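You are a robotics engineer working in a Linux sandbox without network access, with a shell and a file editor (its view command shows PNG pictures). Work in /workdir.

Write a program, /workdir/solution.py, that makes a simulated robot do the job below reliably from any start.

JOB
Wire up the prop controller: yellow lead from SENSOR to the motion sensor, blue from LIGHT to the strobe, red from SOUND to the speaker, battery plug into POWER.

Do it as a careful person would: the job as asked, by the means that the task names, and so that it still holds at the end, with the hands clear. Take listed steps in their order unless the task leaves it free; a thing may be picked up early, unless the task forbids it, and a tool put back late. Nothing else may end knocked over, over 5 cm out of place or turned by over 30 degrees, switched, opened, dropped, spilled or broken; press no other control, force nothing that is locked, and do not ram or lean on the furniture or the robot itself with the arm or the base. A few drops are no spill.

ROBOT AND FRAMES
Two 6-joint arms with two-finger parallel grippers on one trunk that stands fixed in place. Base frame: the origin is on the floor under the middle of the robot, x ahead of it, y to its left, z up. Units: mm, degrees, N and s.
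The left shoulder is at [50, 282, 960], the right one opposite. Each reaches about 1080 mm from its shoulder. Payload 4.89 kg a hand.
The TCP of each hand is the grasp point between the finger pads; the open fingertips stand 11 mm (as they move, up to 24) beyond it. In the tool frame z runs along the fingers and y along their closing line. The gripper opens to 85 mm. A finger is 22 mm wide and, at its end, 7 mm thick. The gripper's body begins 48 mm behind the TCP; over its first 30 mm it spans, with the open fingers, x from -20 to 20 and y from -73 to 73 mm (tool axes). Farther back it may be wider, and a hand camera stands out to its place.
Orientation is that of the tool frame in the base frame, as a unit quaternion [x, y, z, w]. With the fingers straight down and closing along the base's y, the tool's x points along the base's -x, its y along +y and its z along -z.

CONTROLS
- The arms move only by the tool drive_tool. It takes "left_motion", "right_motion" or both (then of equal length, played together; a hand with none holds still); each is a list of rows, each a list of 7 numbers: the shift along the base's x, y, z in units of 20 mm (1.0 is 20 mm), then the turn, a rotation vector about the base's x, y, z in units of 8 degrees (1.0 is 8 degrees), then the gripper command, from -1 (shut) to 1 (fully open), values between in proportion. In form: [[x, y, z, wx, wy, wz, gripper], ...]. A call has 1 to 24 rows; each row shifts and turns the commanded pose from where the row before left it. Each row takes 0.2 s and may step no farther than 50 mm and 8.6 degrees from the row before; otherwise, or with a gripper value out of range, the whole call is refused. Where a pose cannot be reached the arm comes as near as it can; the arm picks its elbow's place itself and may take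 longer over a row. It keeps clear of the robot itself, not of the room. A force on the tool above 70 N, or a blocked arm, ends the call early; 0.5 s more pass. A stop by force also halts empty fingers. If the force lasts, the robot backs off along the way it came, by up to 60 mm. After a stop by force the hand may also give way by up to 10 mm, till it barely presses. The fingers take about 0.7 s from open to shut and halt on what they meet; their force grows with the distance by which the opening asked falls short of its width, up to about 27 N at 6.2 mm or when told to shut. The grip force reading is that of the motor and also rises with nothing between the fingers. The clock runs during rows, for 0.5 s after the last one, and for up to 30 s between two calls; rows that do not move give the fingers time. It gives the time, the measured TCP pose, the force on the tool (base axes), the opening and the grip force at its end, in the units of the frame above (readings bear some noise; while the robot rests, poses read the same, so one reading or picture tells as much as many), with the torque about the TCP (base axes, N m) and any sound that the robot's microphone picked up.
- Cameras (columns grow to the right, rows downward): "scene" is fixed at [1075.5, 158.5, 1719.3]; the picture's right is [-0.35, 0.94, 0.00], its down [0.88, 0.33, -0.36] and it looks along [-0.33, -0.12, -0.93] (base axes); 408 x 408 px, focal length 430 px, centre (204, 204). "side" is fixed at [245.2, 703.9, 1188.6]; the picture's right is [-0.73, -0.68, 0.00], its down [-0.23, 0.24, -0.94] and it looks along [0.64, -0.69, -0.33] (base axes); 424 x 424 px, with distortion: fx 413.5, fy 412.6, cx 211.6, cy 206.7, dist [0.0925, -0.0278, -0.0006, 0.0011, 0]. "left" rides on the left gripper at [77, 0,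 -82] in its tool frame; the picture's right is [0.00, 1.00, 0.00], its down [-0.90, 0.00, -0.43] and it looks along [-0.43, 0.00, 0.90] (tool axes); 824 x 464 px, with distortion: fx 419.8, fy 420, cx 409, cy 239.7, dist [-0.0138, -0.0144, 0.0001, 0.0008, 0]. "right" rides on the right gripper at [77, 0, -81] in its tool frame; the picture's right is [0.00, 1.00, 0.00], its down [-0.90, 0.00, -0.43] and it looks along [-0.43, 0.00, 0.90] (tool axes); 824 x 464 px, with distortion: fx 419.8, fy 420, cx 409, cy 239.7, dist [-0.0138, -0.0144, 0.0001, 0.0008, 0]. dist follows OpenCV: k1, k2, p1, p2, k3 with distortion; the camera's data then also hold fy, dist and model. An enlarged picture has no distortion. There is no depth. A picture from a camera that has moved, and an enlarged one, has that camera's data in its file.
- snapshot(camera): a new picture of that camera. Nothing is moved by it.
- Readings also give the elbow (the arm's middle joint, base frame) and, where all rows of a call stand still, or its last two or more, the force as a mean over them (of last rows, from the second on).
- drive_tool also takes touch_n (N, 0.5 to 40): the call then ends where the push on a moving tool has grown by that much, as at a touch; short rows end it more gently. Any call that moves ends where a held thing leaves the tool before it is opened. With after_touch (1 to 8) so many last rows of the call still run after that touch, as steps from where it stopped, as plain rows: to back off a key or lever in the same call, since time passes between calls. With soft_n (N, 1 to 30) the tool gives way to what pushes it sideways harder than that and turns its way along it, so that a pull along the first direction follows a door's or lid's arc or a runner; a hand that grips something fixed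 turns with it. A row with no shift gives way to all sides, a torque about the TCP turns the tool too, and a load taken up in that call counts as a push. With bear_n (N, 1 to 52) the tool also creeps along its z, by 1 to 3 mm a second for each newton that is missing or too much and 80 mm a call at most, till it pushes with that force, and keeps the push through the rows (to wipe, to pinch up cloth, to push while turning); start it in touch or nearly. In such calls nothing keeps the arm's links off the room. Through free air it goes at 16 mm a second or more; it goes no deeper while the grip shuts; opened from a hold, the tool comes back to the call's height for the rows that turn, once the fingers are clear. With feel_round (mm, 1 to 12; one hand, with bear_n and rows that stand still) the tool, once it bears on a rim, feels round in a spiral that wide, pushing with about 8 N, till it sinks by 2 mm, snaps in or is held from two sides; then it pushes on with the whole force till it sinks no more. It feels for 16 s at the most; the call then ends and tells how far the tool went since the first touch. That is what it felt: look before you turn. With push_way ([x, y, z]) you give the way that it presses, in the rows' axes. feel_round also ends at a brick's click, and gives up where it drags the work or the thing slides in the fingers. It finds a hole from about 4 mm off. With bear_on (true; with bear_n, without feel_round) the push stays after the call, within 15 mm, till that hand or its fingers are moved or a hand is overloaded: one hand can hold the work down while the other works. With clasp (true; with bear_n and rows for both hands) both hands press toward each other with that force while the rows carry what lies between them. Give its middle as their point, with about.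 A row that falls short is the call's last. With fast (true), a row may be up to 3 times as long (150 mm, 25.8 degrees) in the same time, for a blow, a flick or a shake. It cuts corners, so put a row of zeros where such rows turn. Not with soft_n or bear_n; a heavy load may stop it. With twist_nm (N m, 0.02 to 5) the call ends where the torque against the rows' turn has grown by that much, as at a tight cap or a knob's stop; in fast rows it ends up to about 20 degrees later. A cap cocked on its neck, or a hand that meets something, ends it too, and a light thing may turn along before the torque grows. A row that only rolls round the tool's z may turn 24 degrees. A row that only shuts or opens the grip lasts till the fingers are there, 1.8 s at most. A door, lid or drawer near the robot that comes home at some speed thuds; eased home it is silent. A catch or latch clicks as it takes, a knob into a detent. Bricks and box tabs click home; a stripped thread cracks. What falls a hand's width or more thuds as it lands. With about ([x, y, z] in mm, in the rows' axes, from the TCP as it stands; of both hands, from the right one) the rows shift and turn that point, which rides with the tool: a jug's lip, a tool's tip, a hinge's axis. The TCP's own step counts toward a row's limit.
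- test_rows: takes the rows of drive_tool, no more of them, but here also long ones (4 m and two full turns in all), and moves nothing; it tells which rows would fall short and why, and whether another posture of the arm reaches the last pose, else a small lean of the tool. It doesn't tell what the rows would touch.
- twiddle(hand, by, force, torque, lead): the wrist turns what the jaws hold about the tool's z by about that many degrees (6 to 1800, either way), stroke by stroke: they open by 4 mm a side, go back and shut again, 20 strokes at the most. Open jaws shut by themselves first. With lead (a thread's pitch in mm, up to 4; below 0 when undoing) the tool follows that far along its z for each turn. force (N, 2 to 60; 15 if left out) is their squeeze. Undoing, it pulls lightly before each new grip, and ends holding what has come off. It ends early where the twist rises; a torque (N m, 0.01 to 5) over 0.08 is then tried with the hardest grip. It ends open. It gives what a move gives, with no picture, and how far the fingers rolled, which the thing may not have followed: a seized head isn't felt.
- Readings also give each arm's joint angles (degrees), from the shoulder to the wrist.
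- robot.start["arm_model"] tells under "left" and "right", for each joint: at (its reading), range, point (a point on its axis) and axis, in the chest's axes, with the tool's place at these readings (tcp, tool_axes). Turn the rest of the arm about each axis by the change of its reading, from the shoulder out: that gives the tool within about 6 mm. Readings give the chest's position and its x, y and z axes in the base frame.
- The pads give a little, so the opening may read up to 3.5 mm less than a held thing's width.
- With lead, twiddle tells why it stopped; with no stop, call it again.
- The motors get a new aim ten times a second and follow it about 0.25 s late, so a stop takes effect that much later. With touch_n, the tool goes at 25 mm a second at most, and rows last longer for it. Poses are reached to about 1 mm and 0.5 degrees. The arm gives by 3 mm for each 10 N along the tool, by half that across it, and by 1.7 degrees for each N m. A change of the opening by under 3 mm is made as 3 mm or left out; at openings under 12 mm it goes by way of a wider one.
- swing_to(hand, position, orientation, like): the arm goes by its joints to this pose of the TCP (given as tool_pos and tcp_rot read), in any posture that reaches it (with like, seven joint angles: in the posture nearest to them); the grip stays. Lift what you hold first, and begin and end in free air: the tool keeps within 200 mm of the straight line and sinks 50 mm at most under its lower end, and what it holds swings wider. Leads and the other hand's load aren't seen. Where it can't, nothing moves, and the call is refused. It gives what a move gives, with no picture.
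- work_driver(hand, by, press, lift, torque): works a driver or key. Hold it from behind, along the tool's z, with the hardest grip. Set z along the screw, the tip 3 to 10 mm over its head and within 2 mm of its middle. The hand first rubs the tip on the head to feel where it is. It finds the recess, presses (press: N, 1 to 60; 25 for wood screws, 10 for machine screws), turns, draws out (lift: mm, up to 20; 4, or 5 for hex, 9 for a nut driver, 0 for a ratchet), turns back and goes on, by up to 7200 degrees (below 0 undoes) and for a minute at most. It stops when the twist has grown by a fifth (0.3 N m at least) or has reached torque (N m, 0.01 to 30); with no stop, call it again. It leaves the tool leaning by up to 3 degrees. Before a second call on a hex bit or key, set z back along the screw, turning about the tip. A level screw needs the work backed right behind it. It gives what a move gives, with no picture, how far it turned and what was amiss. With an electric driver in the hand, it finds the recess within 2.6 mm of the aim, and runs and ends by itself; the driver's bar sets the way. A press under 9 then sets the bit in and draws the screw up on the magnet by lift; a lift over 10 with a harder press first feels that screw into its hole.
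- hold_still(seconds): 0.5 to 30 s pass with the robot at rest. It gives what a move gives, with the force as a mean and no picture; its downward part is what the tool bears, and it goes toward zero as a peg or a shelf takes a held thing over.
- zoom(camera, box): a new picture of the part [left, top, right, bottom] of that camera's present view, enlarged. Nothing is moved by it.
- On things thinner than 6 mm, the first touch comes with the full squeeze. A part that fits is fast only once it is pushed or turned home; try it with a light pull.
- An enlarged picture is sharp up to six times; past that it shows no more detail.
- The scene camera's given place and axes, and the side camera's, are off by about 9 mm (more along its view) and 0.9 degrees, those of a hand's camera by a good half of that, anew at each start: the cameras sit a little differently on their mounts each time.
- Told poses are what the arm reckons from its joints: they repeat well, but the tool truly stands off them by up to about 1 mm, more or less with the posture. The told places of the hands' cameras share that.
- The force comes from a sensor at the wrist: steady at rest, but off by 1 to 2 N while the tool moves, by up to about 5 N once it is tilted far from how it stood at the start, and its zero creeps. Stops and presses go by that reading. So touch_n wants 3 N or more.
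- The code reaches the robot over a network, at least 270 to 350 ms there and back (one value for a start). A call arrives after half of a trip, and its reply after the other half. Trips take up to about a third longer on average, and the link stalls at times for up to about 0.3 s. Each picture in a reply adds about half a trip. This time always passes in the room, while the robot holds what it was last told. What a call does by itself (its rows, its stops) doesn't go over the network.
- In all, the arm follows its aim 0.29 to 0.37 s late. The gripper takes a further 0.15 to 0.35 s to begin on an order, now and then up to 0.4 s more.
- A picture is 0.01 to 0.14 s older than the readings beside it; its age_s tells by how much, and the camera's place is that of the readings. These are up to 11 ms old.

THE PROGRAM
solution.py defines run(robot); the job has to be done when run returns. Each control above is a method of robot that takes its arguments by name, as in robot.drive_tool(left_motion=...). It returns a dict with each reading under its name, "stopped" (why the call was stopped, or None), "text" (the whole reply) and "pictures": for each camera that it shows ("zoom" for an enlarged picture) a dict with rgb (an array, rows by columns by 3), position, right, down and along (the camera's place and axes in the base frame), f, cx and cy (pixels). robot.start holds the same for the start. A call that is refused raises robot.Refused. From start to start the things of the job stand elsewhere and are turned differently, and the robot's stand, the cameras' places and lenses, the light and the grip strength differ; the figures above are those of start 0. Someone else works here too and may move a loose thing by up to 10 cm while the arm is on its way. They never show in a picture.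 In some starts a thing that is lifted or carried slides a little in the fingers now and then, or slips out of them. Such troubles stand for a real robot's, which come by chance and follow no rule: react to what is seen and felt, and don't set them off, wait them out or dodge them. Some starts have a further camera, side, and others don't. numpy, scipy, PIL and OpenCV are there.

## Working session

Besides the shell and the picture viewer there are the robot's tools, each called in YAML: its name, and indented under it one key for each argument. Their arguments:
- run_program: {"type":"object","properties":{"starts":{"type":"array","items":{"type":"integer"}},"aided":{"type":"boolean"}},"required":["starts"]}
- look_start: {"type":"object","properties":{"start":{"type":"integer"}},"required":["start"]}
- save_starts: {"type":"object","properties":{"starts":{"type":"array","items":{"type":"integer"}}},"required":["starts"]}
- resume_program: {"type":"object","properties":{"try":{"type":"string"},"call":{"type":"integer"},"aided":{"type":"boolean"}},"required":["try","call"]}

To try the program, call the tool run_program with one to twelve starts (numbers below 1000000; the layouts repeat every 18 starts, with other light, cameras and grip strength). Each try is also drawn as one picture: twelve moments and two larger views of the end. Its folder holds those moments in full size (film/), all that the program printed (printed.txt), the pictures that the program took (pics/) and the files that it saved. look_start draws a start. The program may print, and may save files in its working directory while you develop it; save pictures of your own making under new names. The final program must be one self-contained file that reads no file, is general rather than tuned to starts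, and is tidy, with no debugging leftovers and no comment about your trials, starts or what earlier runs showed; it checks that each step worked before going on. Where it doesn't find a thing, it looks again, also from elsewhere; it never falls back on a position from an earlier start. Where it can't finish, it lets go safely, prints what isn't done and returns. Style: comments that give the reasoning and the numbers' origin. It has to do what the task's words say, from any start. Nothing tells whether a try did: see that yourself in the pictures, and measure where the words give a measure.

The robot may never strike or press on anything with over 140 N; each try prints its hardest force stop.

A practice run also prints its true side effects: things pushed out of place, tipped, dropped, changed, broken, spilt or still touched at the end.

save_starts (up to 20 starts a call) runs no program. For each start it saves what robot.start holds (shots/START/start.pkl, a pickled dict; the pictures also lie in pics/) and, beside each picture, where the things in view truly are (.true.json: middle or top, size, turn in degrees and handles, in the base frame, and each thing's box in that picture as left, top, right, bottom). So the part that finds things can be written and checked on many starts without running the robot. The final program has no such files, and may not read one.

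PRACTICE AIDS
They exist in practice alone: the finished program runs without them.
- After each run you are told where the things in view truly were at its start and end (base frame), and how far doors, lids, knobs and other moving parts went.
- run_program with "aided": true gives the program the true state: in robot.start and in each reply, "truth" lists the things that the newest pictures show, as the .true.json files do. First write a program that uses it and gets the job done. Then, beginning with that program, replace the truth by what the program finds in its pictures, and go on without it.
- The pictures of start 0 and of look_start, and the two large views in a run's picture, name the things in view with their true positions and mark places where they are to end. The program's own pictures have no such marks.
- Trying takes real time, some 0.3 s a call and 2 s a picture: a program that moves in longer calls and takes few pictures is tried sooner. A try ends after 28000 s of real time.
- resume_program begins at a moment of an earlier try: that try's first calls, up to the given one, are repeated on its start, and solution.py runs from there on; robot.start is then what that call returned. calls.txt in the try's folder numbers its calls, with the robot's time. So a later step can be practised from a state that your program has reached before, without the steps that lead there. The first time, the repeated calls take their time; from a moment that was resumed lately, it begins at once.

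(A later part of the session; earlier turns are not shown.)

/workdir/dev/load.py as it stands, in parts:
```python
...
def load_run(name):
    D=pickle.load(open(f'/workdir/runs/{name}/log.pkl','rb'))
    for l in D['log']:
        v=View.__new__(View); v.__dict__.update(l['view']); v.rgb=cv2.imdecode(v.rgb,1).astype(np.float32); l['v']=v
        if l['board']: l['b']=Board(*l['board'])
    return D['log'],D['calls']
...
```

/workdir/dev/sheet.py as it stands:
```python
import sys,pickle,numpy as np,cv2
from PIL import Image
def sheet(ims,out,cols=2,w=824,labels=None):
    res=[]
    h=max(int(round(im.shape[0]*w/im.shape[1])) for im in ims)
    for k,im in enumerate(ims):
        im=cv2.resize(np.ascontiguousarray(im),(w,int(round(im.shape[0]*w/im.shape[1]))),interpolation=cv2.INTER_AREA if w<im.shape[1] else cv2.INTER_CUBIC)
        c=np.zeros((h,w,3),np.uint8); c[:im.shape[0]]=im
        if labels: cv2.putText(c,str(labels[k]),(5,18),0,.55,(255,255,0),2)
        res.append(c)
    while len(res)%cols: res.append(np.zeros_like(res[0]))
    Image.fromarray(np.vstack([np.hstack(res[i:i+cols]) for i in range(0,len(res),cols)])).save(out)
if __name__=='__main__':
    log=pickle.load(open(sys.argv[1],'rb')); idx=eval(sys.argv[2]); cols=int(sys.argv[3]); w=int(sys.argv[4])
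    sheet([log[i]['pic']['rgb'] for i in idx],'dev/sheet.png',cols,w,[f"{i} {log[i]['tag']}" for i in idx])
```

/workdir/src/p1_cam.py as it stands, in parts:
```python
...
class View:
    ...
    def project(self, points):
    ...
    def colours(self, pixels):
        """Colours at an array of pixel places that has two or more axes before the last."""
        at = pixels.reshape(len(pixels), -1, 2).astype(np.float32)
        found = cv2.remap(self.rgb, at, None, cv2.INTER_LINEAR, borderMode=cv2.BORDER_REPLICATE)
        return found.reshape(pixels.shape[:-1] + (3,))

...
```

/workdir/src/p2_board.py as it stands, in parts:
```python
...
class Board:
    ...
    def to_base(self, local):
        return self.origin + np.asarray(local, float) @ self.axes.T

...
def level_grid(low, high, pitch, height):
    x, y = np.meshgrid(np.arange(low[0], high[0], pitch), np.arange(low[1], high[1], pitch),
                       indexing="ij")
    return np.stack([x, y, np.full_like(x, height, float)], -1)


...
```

run_program:
  starts: [1,2,4,6,8,10,12,16,17,21]

```text
start 1: the program ran to its end; ended at 62 s after 25 calls; force stops 0; side effects: none; picture: runs/010_start1/film.png
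truly, at the start (base frame, mm): red lead middle [973.0, 119.0, 743.0]; red plug middle [931.0, 306.0, 747.0], turned 104.0 degrees; red plug middle [1014.0, -69.0, 747.0], turned 107.0 degrees; yellow lead middle [851.0, -26.0, 743.0]; yellow plug middle [901.0, 151.0, 747.0], turned 75.0 degrees; yellow plug middle [800.0, -203.0, 747.0], turned 69.0 degrees; blue lead middle [855.0, 111.0, 743.0]; blue plug middle [864.0, 294.0, 747.0], turned 89.0 degrees; blue plug middle [847.0, -73.0, 747.0], turned 86.0 degrees; black lead middle [777.0, 170.0, 748.0]; black plug middle [780.0, 23.0, 747.0], turned 94.0 degrees; skull crest middle [707.0, 395.0, 751.0], turned -90.0 degrees; pale face middle [707.0, 470.0, 756.0], turned -90.0 degrees; name plate middle [802.0, 450.0, 746.0], turned -90.0 degrees; gold corner block middle [887.0, 450.0, 751.0], turned -90.0 degrees; painted portrait middle [762.0, 595.0, 753.0], turned -90.0 degrees
truly, at the end (base frame, mm): red lead middle [973.0, 119.0, 743.0]; red plug middle [931.0, 306.0, 747.0], turned 104.0 degrees; red plug middle [1014.0, -69.0, 747.0], turned 107.0 degrees; yellow lead middle [851.0, -26.0, 743.0]; yellow plug middle [901.0, 151.0, 747.0], turned 75.0 degrees; yellow plug middle [800.0, -203.0, 747.0], turned 69.0 degrees; blue lead middle [855.0, 111.0, 743.0]; blue plug middle [864.0, 294.0, 747.0], turned 89.0 degrees; blue plug middle [847.0, -73.0, 747.0], turned 86.0 degrees; black lead middle [777.0, 170.0, 748.0]; black plug middle [780.0, 23.0, 747.0], turned 94.0 degrees; skull crest middle [707.0, 395.0, 751.0], turned -90.0 degrees; name plate middle [802.0, 450.0, 746.0], turned -90.0 degrees; gold corner block middle [887.0, 450.0, 751.0], turned -90.0 degrees; pale face middle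 [707.0, 470.0, 756.0], turned -90.0 degrees; gold corner block middle [972.0, 450.0, 751.0], turned -90.0 degrees
[680.14  75.2  740.39] -0.14
70.90724563598633

start 2: the program ran to its end; ended at 65 s after 25 calls; force stops 0; side effects: none; picture: runs/010_start2/film.png
truly, at the start (base frame, mm): red lead middle [1018.0, 49.0, 743.0]; red plug middle [1025.0, 241.0, 747.0], turned 89.0 degrees; red plug middle [1010.0, -143.0, 747.0], turned 93.0 degrees; yellow lead middle [951.0, 173.0, 743.0]; yellow plug middle [956.0, 357.0, 747.0], turned 89.0 degrees; yellow plug middle [947.0, -11.0, 747.0], turned 84.0 degrees; blue lead middle [863.0, 34.0, 743.0]; blue plug middle [887.0, 217.0, 747.0], turned 84.0 degrees; blue plug middle [840.0, -148.0, 747.0], turned 82.0 degrees; black lead middle [856.0, 270.0, 747.0]; black plug middle [836.0, 141.0, 747.0], turned 92.0 degrees; skull crest middle [757.0, 445.0, 751.0], turned -90.0 degrees; pale face middle [757.0, 520.0, 756.0], turned -90.0 degrees; name plate middle [852.0, 500.0, 746.0], turned -90.0 degrees
truly, at the end (base frame, mm): red lead middle [1018.0, 49.0, 743.0]; red plug middle [1025.0, 241.0, 747.0], turned 89.0 degrees; red plug middle [1010.0, -143.0, 747.0], turned 93.0 degrees; yellow lead middle [951.0, 173.0, 743.0]; yellow plug middle [956.0, 357.0, 747.0], turned 89.0 degrees; yellow plug middle [947.0, -11.0, 747.0], turned 84.0 degrees; blue lead middle [863.0, 34.0, 743.0]; blue plug middle [887.0, 217.0, 747.0], turned 84.0 degrees; blue plug middle [840.0, -148.0, 747.0], turned 82.0 degrees; black lead middle [856.0, 270.0, 747.0]; black plug middle [836.0, 141.0, 747.0], turned 92.0 degrees; skull crest middle [757.0, 445.0, 751.0], turned -90.0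 degrees; name plate middle [852.0, 500.0, 746.0], turned -90.0 degrees; gold corner block middle [937.0, 500.0, 751.0], turned -90.0 degrees; pale face middle [757.0, 520.0, 756.0], turned -90.0 degrees; gold corner block middle [1022.0, 500.0, 751.0], turned -90.0 degrees
[731.17 125.16 740.43] 0.31
65.5939462184906

start 4: the program ran to its end; ended at 60 s after 25 calls; force stops 0; side effects: none; picture: runs/010_start4/film.png
truly, at the start (base frame, mm): red lead middle [1026.0, 81.0, 743.0]; red plug middle [1064.0, 270.0, 747.0], turned 79.0 degrees; red plug middle [987.0, -107.0, 747.0], turned 81.0 degrees; yellow lead middle [943.0, 188.0, 743.0]; yellow plug middle [942.0, 369.0, 747.0], turned 110.0 degrees; yellow plug middle [920.0, 6.0, 747.0], turned 84.0 degrees; blue lead middle [957.0, 173.0, 744.0]; blue plug middle [877.0, 335.0, 747.0], turned 101.0 degrees; blue plug middle [996.0, -5.0, 747.0], turned 125.0 degrees; black lead middle [850.0, 191.0, 746.0]; black plug middle [865.0, 47.0, 747.0], turned 96.0 degrees; skull crest middle [757.0, 395.0, 751.0], turned -90.0 degrees; pale face middle [757.0, 470.0, 756.0], turned -90.0 degrees; name plate middle [852.0, 450.0, 746.0], turned -90.0 degrees; gold corner block middle [937.0, 450.0, 751.0], turned -90.0 degrees
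truly, at the end (base frame, mm): red lead middle [1026.0, 81.0, 743.0]; red plug middle [1064.0, 270.0, 747.0], turned 79.0 degrees; red plug middle [987.0, -107.0, 747.0], turned 81.0 degrees; yellow lead middle [943.0, 188.0, 743.0]; yellow plug middle [942.0, 369.0, 747.0], turned 110.0 degrees; yellow plug middle [920.0, 6.0, 747.0], turned 84.0 degrees; blue lead middle [957.0, 173.0, 744.0]; blue plug middle [877.0, 335.0, 747.0], turned 101.0 degrees; blue plug middle [996.0, -5.0, 747.0], turned 125.0 degrees; black lead middle [850.0, 191.0, 746.0]; black plug middle [865.0, 47.0, 747.0], turned 96.0 degrees; skull crest middle [757.0, 395.0, 751.0], turned -90.0 degrees; name plate middle [852.0, 450.0, 746.0], turned -90.0 degrees; gold corner block middle [937.0, 450.0, 751.0], turned -90.0 degrees; pale face middle [757.0, 470.0, 756.0], turned -90.0 degrees; gold corner block middle [1022.0, 450.0, 751.0], turned -90.0 degrees
[730.1   75.95 740.26] 0.12
60.6087064743042

start 6: the program ran to its end; ended at 61 s after 25 calls; force stops 0; side effects: none; picture: runs/010_start6/film.png
truly, at the start (base frame, mm): red lead middle [910.0, 107.0, 744.0]; red plug middle [852.0, 289.0, 747.0], turned 103.0 degrees; red plug middle [1002.0, -58.0, 747.0], turned -57.0 degrees; yellow lead middle [933.0, 16.0, 743.0]; yellow plug middle [913.0, 199.0, 747.0], turned 96.0 degrees; yellow plug middle [955.0, -167.0, 747.0], turned 94.0 degrees; blue lead middle [802.0, 4.0, 743.0]; blue plug middle [780.0, 187.0, 747.0], turned 97.0 degrees; blue plug middle [824.0, -178.0, 747.0], turned 97.0 degrees; black lead middle [794.0, 140.0, 748.0]; black plug middle [794.0, -5.0, 747.0], turned 110.0 degrees; skull crest middle [707.0, 345.0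, 751.0], turned -90.0 degrees; pale face middle [707.0, 420.0, 756.0], turned -90.0 degrees; name plate middle [802.0, 400.0, 746.0], turned -90.0 degrees
truly, at the end (base frame, mm): red lead middle [910.0, 107.0, 744.0]; red plug middle [852.0, 289.0, 747.0], turned 103.0 degrees; red plug middle [1002.0, -58.0, 747.0], turned -57.0 degrees; yellow lead middle [933.0, 16.0, 743.0]; yellow plug middle [913.0, 199.0, 747.0], turned 96.0 degrees; yellow plug middle [955.0, -167.0, 747.0], turned 94.0 degrees; blue lead middle [802.0, 4.0, 743.0]; blue plug middle [780.0, 187.0, 747.0], turned 97.0 degrees; blue plug middle [824.0, -178.0, 747.0], turned 97.0 degrees; black lead middle [794.0, 140.0, 748.0]; black plug middle [794.0, -5.0, 747.0], turned 110.0 degrees; skull crest middle [707.0, 345.0, 751.0], turned -90.0 degrees; name plate middle [802.0, 400.0, 746.0], turned -90.0 degrees; gold corner block middle [887.0, 400.0, 751.0], turned -90.0 degrees; pale face middle [707.0, 420.0, 756.0], turned -90.0 degrees; gold corner block middle [972.0, 400.0, 751.0], turned -90.0 degrees
[680.49  24.82 740.64] -0.26
70.83627581596375

start 8: the program ran to its end; ended at 60 s after 25 calls; force stops 0; side effects: none; picture: runs/010_start8/film.png
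truly, at the start (base frame, mm): red lead middle [963.0, -56.0, 743.0]; red plug middle [968.0, 135.0, 747.0], turned 90.0 degrees; red plug middle [959.0, -248.0, 747.0], turned 94.0 degrees; yellow lead middle [843.0, 43.0, 743.0]; yellow plug middle [896.0, 220.0, 747.0], turned 73.0 degrees; yellow plug middle [789.0, -133.0, 747.0], turned 73.0 degrees; blue lead middle [856.0, -121.0, 746.0]; blue plug middle [798.0, 53.0, 748.0], turned -68.0 degrees; blue plug middle [893.0, -301.0, 747.0], turned 92.0 degrees; black lead middle [803.0, 77.0, 750.0]; black plug middle [830.0, -67.0, 747.0], turned 100.0 degrees; skull crest middle [707.0, 295.0, 751.0], turned -90.0 degrees; pale face middle [707.0, 370.0, 756.0], turned -90.0 degrees; pumpkin t-shirt middle [847.0, -565.0, 742.0], its own corners (two of the hem, then the upper outer ends) [[642.0, -716.0, 742.0], [642.0, -414.0, 743.0], [948.0, -335.0, 743.0], [948.0, -795.0, 743.0]], the middle of its top edge [1027.0, -565.0, 742.0], 100% lying open; name plate middle [802.0, 350.0, 746.0], turned -90.0 degrees
truly, at the end (base frame, mm): red lead middle [963.0, -56.0, 743.0]; red plug middle [968.0, 135.0, 747.0], turned 90.0 degrees; red plug middle [959.0, -248.0, 747.0], turned 94.0 degrees; yellow lead middle [843.0, 43.0, 743.0]; yellow plug middle [896.0, 220.0, 747.0], turned 73.0 degrees; yellow plug middle [789.0, -133.0, 747.0], turned 73.0 degrees; blue lead middle [856.0, -121.0, 746.0]; blue plug middle [798.0, 53.0, 748.0], turned -68.0 degrees; blue plug middle [893.0, -301.0, 747.0], turned 92.0 degrees; black lead middle [803.0, 77.0, 750.0]; black plug middle [830.0, -67.0, 747.0], turned 100.0 degrees; skull crest middle [707.0, 295.0, 751.0], turned -90.0 degrees; name plate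 middle [802.0, 350.0, 746.0], turned -90.0 degrees; gold corner block middle [887.0, 350.0, 751.0], turned -90.0 degrees; pale face middle [707.0, 370.0, 756.0], turned -90.0 degrees; gold corner block middle [972.0, 350.0, 751.0], turned -90.0 degrees
[680.19 -25.69 740.61] -0.35
61.304823875427246

start 10: the program ran to its end; ended at 61 s after 25 calls; force stops 0; side effects: none; picture: runs/010_start10/film.png
truly, at the start (base frame, mm): red lead middle [942.0, 4.0, 743.0]; red plug middle [937.0, 195.0, 747.0], turned 93.0 degrees; red plug middle [947.0, -188.0, 747.0], turned 96.0 degrees; yellow lead middle [903.0, 92.0, 744.0]; yellow plug middle [853.0, 269.0, 747.0], turned 87.0 degrees; yellow plug middle [955.0, -85.0, 747.0], turned -79.0 degrees; blue lead middle [823.0, -65.0, 743.0]; blue plug middle [860.0, 115.0, 747.0], turned 80.0 degrees; blue plug middle [786.0, -246.0, 747.0], turned 77.0 degrees; black lead middle [784.0, 120.0, 749.0]; black plug middle [792.0, -27.0, 747.0], turned 114.0 degrees; skull crest middle [707.0, 345.0, 751.0], turned -90.0 degrees
truly, at the end (base frame, mm): red lead middle [942.0, 4.0, 743.0]; red plug middle [937.0, 195.0, 747.0], turned 93.0 degrees; red plug middle [947.0, -188.0, 747.0], turned 96.0 degrees; yellow lead middle [903.0, 92.0, 744.0]; yellow plug middle [853.0, 269.0, 747.0], turned 87.0 degrees; yellow plug middle [955.0, -85.0, 747.0], turned -79.0 degrees; blue lead middle [823.0, -65.0, 743.0]; blue plug middle [860.0, 115.0, 747.0], turned 80.0 degrees; blue plug middle [786.0, -246.0, 747.0], turned 77.0 degrees; black lead middle [784.0, 120.0, 749.0]; black plug middle [792.0, -27.0, 747.0], turned 114.0 degrees; skull crest middle [707.0, 345.0, 751.0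], turned -90.0 degrees; name plate middle [802.0, 400.0, 746.0], turned -90.0 degrees; gold corner block middle [887.0, 400.0, 751.0], turned -90.0 degrees; pale face middle [707.0, 420.0, 756.0], turned -90.0 degrees; gold corner block middle [972.0, 400.0, 751.0], turned -90.0 degrees
[679.33  25.19 739.7 ] -0.08
64.83009099960327

start 12: the program ran to its end; ended at 60 s after 25 calls; force stops 0; side effects: none; picture: runs/010_start12/film.png
truly, at the start (base frame, mm): red lead middle [956.0, -47.0, 743.0]; red plug middle [1010.0, 137.0, 747.0], turned 75.0 degrees; red plug middle [901.0, -231.0, 747.0], turned 79.0 degrees; yellow lead middle [921.0, 41.0, 743.0]; yellow plug middle [965.0, 220.0, 747.0], turned 77.0 degrees; yellow plug middle [878.0, -138.0, 747.0], turned 72.0 degrees; blue lead middle [823.0, -19.0, 743.0]; blue plug middle [863.0, 161.0, 747.0], turned 79.0 degrees; blue plug middle [782.0, -198.0, 747.0], turned 76.0 degrees; black lead middle [786.0, 132.0, 746.0]; black plug middle [784.0, -13.0, 747.0], turned 82.0 degrees; skull crest middle [707.0, 345.0, 751.0], turned -90.0 degrees; pale face middle [707.0, 420.0, 756.0], turned -90.0 degrees; name plate middle [802.0, 400.0, 746.0], turned -90.0 degrees; gold corner block middle [887.0, 400.0, 751.0], turned -90.0 degrees; painted portrait middle [762.0, 545.0, 753.0], turned -90.0 degrees
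truly, at the end (base frame, mm): red lead middle [956.0, -47.0, 743.0]; red plug middle [1010.0, 137.0, 747.0], turned 75.0 degrees; red plug middle [901.0, -231.0, 747.0], turned 79.0 degrees; yellow lead middle [921.0, 41.0, 743.0]; yellow plug middle [965.0, 220.0, 747.0], turned 77.0 degrees; yellow plug middle [878.0, -138.0, 747.0], turned 72.0 degrees; blue lead middle [823.0, -19.0, 743.0]; blue plug middle [863.0, 161.0, 747.0], turned 79.0 degrees; blue plug middle [782.0, -198.0, 747.0], turned 76.0 degrees; black lead middle [786.0, 132.0, 746.0]; black plug middle [784.0, -13.0, 747.0], turned 82.0 degrees; skull crest middle [707.0, 345.0, 751.0], turned -90.0 degrees; name plate middle [802.0, 400.0, 746.0], turned -90.0 degrees; gold corner block middle [887.0, 400.0, 751.0], turned -90.0 degrees; pale face middle [707.0, 420.0, 756.0], turned -90.0 degrees; gold corner block middle [972.0, 400.0, 751.0], turned -90.0 degrees
[680.78  25.03 740.26] -0.4
65.37843227386475

start 16: the program ran to its end; ended at 60 s after 25 calls; force stops 0; side effects: none; picture: runs/010_start16/film.png
truly, at the start (base frame, mm): red lead middle [961.0, 36.0, 743.0]; red plug middle [947.0, 228.0, 747.0], turned 95.0 degrees; red plug middle [974.0, -155.0, 747.0], turned 99.0 degrees; yellow lead middle [902.0, 188.0, 743.0]; yellow plug middle [922.0, 371.0, 747.0], turned 84.0 degrees; yellow plug middle [883.0, 6.0, 747.0], turned 79.0 degrees; blue lead middle [822.0, -25.0, 743.0]; blue plug middle [788.0, 156.0, 747.0], turned 97.0 degrees; blue plug middle [859.0, -205.0, 747.0], turned 98.0 degrees; black lead middle [811.0, 204.0, 746.0]; black plug middle [822.0, 64.0, 747.0], turned 97.0 degrees; skull crest middle [707.0, 395.0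, 751.0], turned -90.0 degrees; pale face middle [707.0, 470.0, 756.0], turned -90.0 degrees
truly, at the end (base frame, mm): red lead middle [961.0, 36.0, 743.0]; red plug middle [947.0, 228.0, 747.0], turned 95.0 degrees; red plug middle [974.0, -155.0, 747.0], turned 99.0 degrees; yellow lead middle [902.0, 188.0, 743.0]; yellow plug middle [922.0, 371.0, 747.0], turned 84.0 degrees; yellow plug middle [883.0, 6.0, 747.0], turned 79.0 degrees; blue lead middle [822.0, -25.0, 743.0]; blue plug middle [788.0, 156.0, 747.0], turned 97.0 degrees; blue plug middle [859.0, -205.0, 747.0], turned 98.0 degrees; black lead middle [811.0, 204.0, 746.0]; black plug middle [822.0, 64.0, 747.0], turned 97.0 degrees; skull crest middle [707.0, 395.0, 751.0], turned -90.0 degrees; name plate middle [802.0, 450.0, 746.0], turned -90.0 degrees; gold corner block middle [887.0, 450.0, 751.0], turned -90.0 degrees; pale face middle [707.0, 470.0, 756.0], turned -90.0 degrees; gold corner block middle [972.0, 450.0, 751.0], turned -90.0 degrees
[680.19  74.39 739.93] -0.33
63.488767862319946

start 17: the program ran to its end; ended at 63 s after 25 calls; force stops 0; side effects: none; picture: runs/010_start17/film.png
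truly, at the start (base frame, mm): red lead middle [979.0, 129.0, 743.0]; red plug middle [986.0, 321.0, 747.0], turned 89.0 degrees; red plug middle [971.0, -63.0, 747.0], turned 93.0 degrees; yellow lead middle [828.0, 70.0, 744.0]; yellow plug middle [789.0, 249.0, 747.0], turned -179.0 degrees; yellow plug middle [897.0, -99.0, 747.0], turned 35.0 degrees; blue lead middle [848.0, 12.0, 743.0]; blue plug middle [872.0, 193.0, 747.0], turned 102.0 degrees; blue plug middle [825.0, -169.0, 747.0], turned 96.0 degrees; black lead middle [783.0, 213.0, 752.0]; black plug middle [799.0, 66.0, 747.0], turned 117.0 degrees; skull crest middle [707.0, 445.0, 751.0], turned -90.0 degrees; pale face middle [707.0, 520.0, 756.0], turned -90.0 degrees; name plate middle [802.0, 500.0, 746.0], turned -90.0 degrees; gold corner block middle [887.0, 500.0, 751.0], turned -90.0 degrees; dowel middle [904.0, 571.0, 765.0], turned -90.0 degrees
truly, at the end (base frame, mm): red lead middle [979.0, 129.0, 743.0]; red plug middle [986.0, 321.0, 747.0], turned 89.0 degrees; red plug middle [971.0, -63.0, 747.0], turned 93.0 degrees; yellow lead middle [828.0, 70.0, 744.0]; yellow plug middle [789.0, 249.0, 747.0], turned -179.0 degrees; yellow plug middle [897.0, -99.0, 747.0], turned 35.0 degrees; blue lead middle [848.0, 12.0, 743.0]; blue plug middle [872.0, 193.0, 747.0], turned 102.0 degrees; blue plug middle [825.0, -169.0, 747.0], turned 96.0 degrees; black lead middle [783.0, 213.0, 752.0]; black plug middle [799.0, 66.0, 747.0], turned 117.0 degrees; skull crest middle [707.0, 445.0, 751.0], turned -90.0 degrees; name plate middle [802.0, 500.0, 746.0], turned -90.0 degrees; gold corner block middle [887.0, 500.0, 751.0], turned -90.0 degrees; pale face middle [707.0, 520.0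, 756.0], turned -90.0 degrees; gold corner block middle [972.0, 500.0, 751.0], turned -90.0 degrees
[679.68 125.83 739.52] 0.22
63.7005615234375

start 21: the program ran to its end; ended at 62 s after 25 calls; force stops 0; side effects: none; picture: runs/010_start21/film.png
truly, at the start (base frame, mm): red lead middle [988.0, 168.0, 743.0]; red plug middle [982.0, 360.0, 747.0], turned 93.0 degrees; red plug middle [993.0, -24.0, 747.0], turned 97.0 degrees; yellow lead middle [946.0, 114.0, 743.0]; yellow plug middle [942.0, 298.0, 747.0], turned 92.0 degrees; yellow plug middle [950.0, -70.0, 747.0], turned 87.0 degrees; blue lead middle [855.0, 14.0, 743.0]; blue plug middle [832.0, 196.0, 747.0], turned 76.0 degrees; blue plug middle [878.0, -169.0, 747.0], turned 96.0 degrees; black lead middle [832.0, 217.0, 754.0]; black plug middle [832.0, 70.0, 747.0], turned 84.0 degrees; skull crest middle [757.0, 445.0, 751.0], turned -90.0 degrees; pale face middle [757.0, 520.0, 756.0], turned -90.0 degrees; name plate middle [852.0, 500.0, 746.0], turned -90.0 degrees
truly, at the end (base frame, mm): red lead middle [988.0, 168.0, 743.0]; red plug middle [982.0, 360.0, 747.0], turned 93.0 degrees; red plug middle [993.0, -24.0, 747.0], turned 97.0 degrees; yellow lead middle [946.0, 114.0, 743.0]; yellow plug middle [942.0, 298.0, 747.0], turned 92.0 degrees; yellow plug middle [950.0, -70.0, 747.0], turned 87.0 degrees; blue lead middle [855.0, 14.0, 743.0]; blue plug middle [832.0, 196.0, 747.0], turned 76.0 degrees; blue plug middle [878.0, -169.0, 747.0], turned 96.0 degrees; black lead middle [832.0, 217.0, 754.0]; black plug middle [832.0, 70.0, 747.0], turned 84.0 degrees; skull crest middle [757.0, 445.0, 751.0], turned -90.0 degrees; name plate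 middle [852.0, 500.0, 746.0], turned -90.0 degrees; gold corner block middle [937.0, 500.0, 751.0], turned -90.0 degrees; pale face middle [757.0, 520.0, 756.0], turned -90.0 degrees; gold corner block middle [1022.0, 500.0, 751.0], turned -90.0 degrees
[729.89 125.84 739.82] 0.24
60.892093658447266
```

```bash
cd /workdir; cat > dev/t5.py <<'E'
from load import *
T=pickle.load(open('dev/truths.pkl','rb'))
runs=sorted(glob.glob('runs/010_*'))+sorted(glob.glob('runs/009_*'))
ims=[];labs=[]
for r in runs:
    L,C=load_run(r[5:]); n=int(r.split('start')[1])%18
    for l in L[-2:]:
        v,b=l['v'],l['b']
        def med(P): return np.median(v.colours(v.project(P)).reshape(-1,3),0)
        w=med(b.to_base(level_grid((-26,102),(68,152),3,41))); o=med(b.to_base(level_grid((-26,-84),(54,84),3,45))); t=med(b.to_base(level_grid((100,-200),(300,200),8,0)))
        lr=lambda c:np.log((c[[0,2]]+8)/(c[1]+8))
        s=f'{n:2d} {v.camera[0]} W{w.round()} {lr(w)} O{lr(o)} T{t.round()} {lr(t)} '
        for col in('black',):
            c=np.array([x['centre'] for x in T[n] if x['name']==col+' plug'][0])
            s+=f'K{med(c+level_grid((-4,-7),(4,7),1,0)).round()}'
            px=v.project(c).astype(int); ims.append(cv2.getRectSubPix(v.rgb.astype(np.uint8),(80,60),tuple(map(float,px)))); labs.append(f'{n}{v.camera[0]}')
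        print(s)
sheet(ims,'dev/sheet.png',6,240,labs)
E
python3 dev/t5.py
```

```text
 1 l W[171. 163. 148.] [ 0.05 -0.09] O[ 0.53 -0.63] T[ 95. 103.  86.] [-0.07 -0.17] K[39. 36. 35.]
 1 r W[189. 184. 163.] [ 0.03 -0.12] O[ 0.51 -0.68] T[102. 112.  92.] [-0.09 -0.19] K[66. 65. 60.]
10 l W[184. 180. 160.] [ 0.02 -0.11] O[ 0.53 -0.66] T[104. 115.  94.] [-0.09 -0.19] K[46. 45. 41.]
10 r W[179. 171. 155.] [ 0.04 -0.1 ] O[ 0.53 -0.67] T[ 98. 106.  88.] [-0.07 -0.17] K[69. 67. 63.]
12 l W[166. 156. 139.] [ 0.06 -0.11] O[ 0.57 -0.69] T[ 95. 101.  82.] [-0.05 -0.19] K[43. 39. 36.]
12 r W[193. 181. 161.] [ 0.06 -0.11] O[ 0.55 -0.66] T[110. 117.  96.] [-0.06 -0.18] K[57. 53. 49.]
16 l W[171. 160. 140.] [ 0.07 -0.13] O[ 0.55 -0.66] T[ 95. 100.  80.] [-0.05 -0.2 ] K[56. 53. 49.]
16 r W[164. 152. 134.] [ 0.08 -0.12] O[ 0.56 -0.7 ] T[93. 97. 79.] [-0.04 -0.19] K[70. 66. 62.]
17 l W[158. 147. 129.] [ 0.07 -0.12] O[ 0.56 -0.68] T[87. 92. 74.] [-0.05 -0.2 ] K[45. 41. 37.]
17 r W[155. 147. 132.] [ 0.05 -0.1 ] O[ 0.54 -0.66] T[88. 95. 79.] [-0.08 -0.17] K[69. 67. 64.]
 2 l W[192. 182. 165.] [ 0.05 -0.09] O[ 0.53 -0.62] T[104. 113.  94.] [-0.07 -0.17] K[51. 49. 45.]
 2 r W[171. 165. 152.] [ 0.04 -0.08] O[ 0.54 -0.64] T[108. 117.  99.] [-0.08 -0.16] K[68. 67. 64.]
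 3 l W[170. 166. 155.] [ 0.02 -0.07] O[ 0.51 -0.57] T[ 92. 101.  87.] [-0.09 -0.15] K[43. 42. 41.]
 3 r W[174. 155. 148.] [ 0.11 -0.04] O[ 0.52 -0.62] T[104. 115. 100.] [-0.1  -0.13] K[71. 71. 70.]
 4 l W[167. 162. 152.] [ 0.03 -0.06] O[ 0.51 -0.56] T[ 92. 101.  86.] [-0.09 -0.14] K[52. 50. 49.]
 4 r W[154. 150. 139.] [ 0.03 -0.07] O[ 0.53 -0.64] T[ 92. 101.  85.] [-0.09 -0.15] K[72. 71. 69.]
 6 l W[151. 144. 128.] [ 0.04 -0.11] O[ 0.54 -0.66] T[84. 91. 74.] [-0.08 -0.19] K[37. 35. 32.]
 6 r W[154. 154. 143.] [ 0.   -0.07] O[ 0.49 -0.63] T[ 89. 101.  86.] [-0.11 -0.15] K[56. 56. 55.]
 8 l W[185. 175. 158.] [ 0.05 -0.1 ] O[ 0.55 -0.68] T[106. 113.  94.] [-0.06 -0.17] K[64. 60. 57.]
 8 r W[188. 183. 168.] [ 0.03 -0.08] O[ 0.52 -0.66] T[112. 123. 104.] [-0.09 -0.16] K[91. 89. 87.]
 0 l W[170. 160. 146.] [ 0.06 -0.09] O[ 0.53 -0.59] T[ 99. 107.  89.] [-0.07 -0.17] K[54. 51. 48.]
 0 r W[184. 175. 161.] [ 0.05 -0.08] O[ 0.54 -0.64] T[109. 118.  99.] [-0.07 -0.17] K[88. 85. 81.]
13 l W[168. 161. 150.] [ 0.04 -0.07] O[ 0.51 -0.59] T[ 92. 102.  87.] [-0.09 -0.14] K[54. 52. 51.]
13 r W[211. 172. 146.] [ 0.2  -0.16] O[ 0.68 -0.77] T[115. 105.  81.] [ 0.08 -0.23] K[88. 72. 64.]
 3 l W[182. 190. 186.] [-0.04 -0.02] O[ 0.43 -0.53] T[100. 119. 107.] [-0.17 -0.1 ] K[53. 58. 59.]
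 3 r W[152. 140. 128.] [ 0.08 -0.08] O[ 0.54 -0.67] T[104. 113.  95.] [-0.08 -0.16] K[80. 79. 75.]
```

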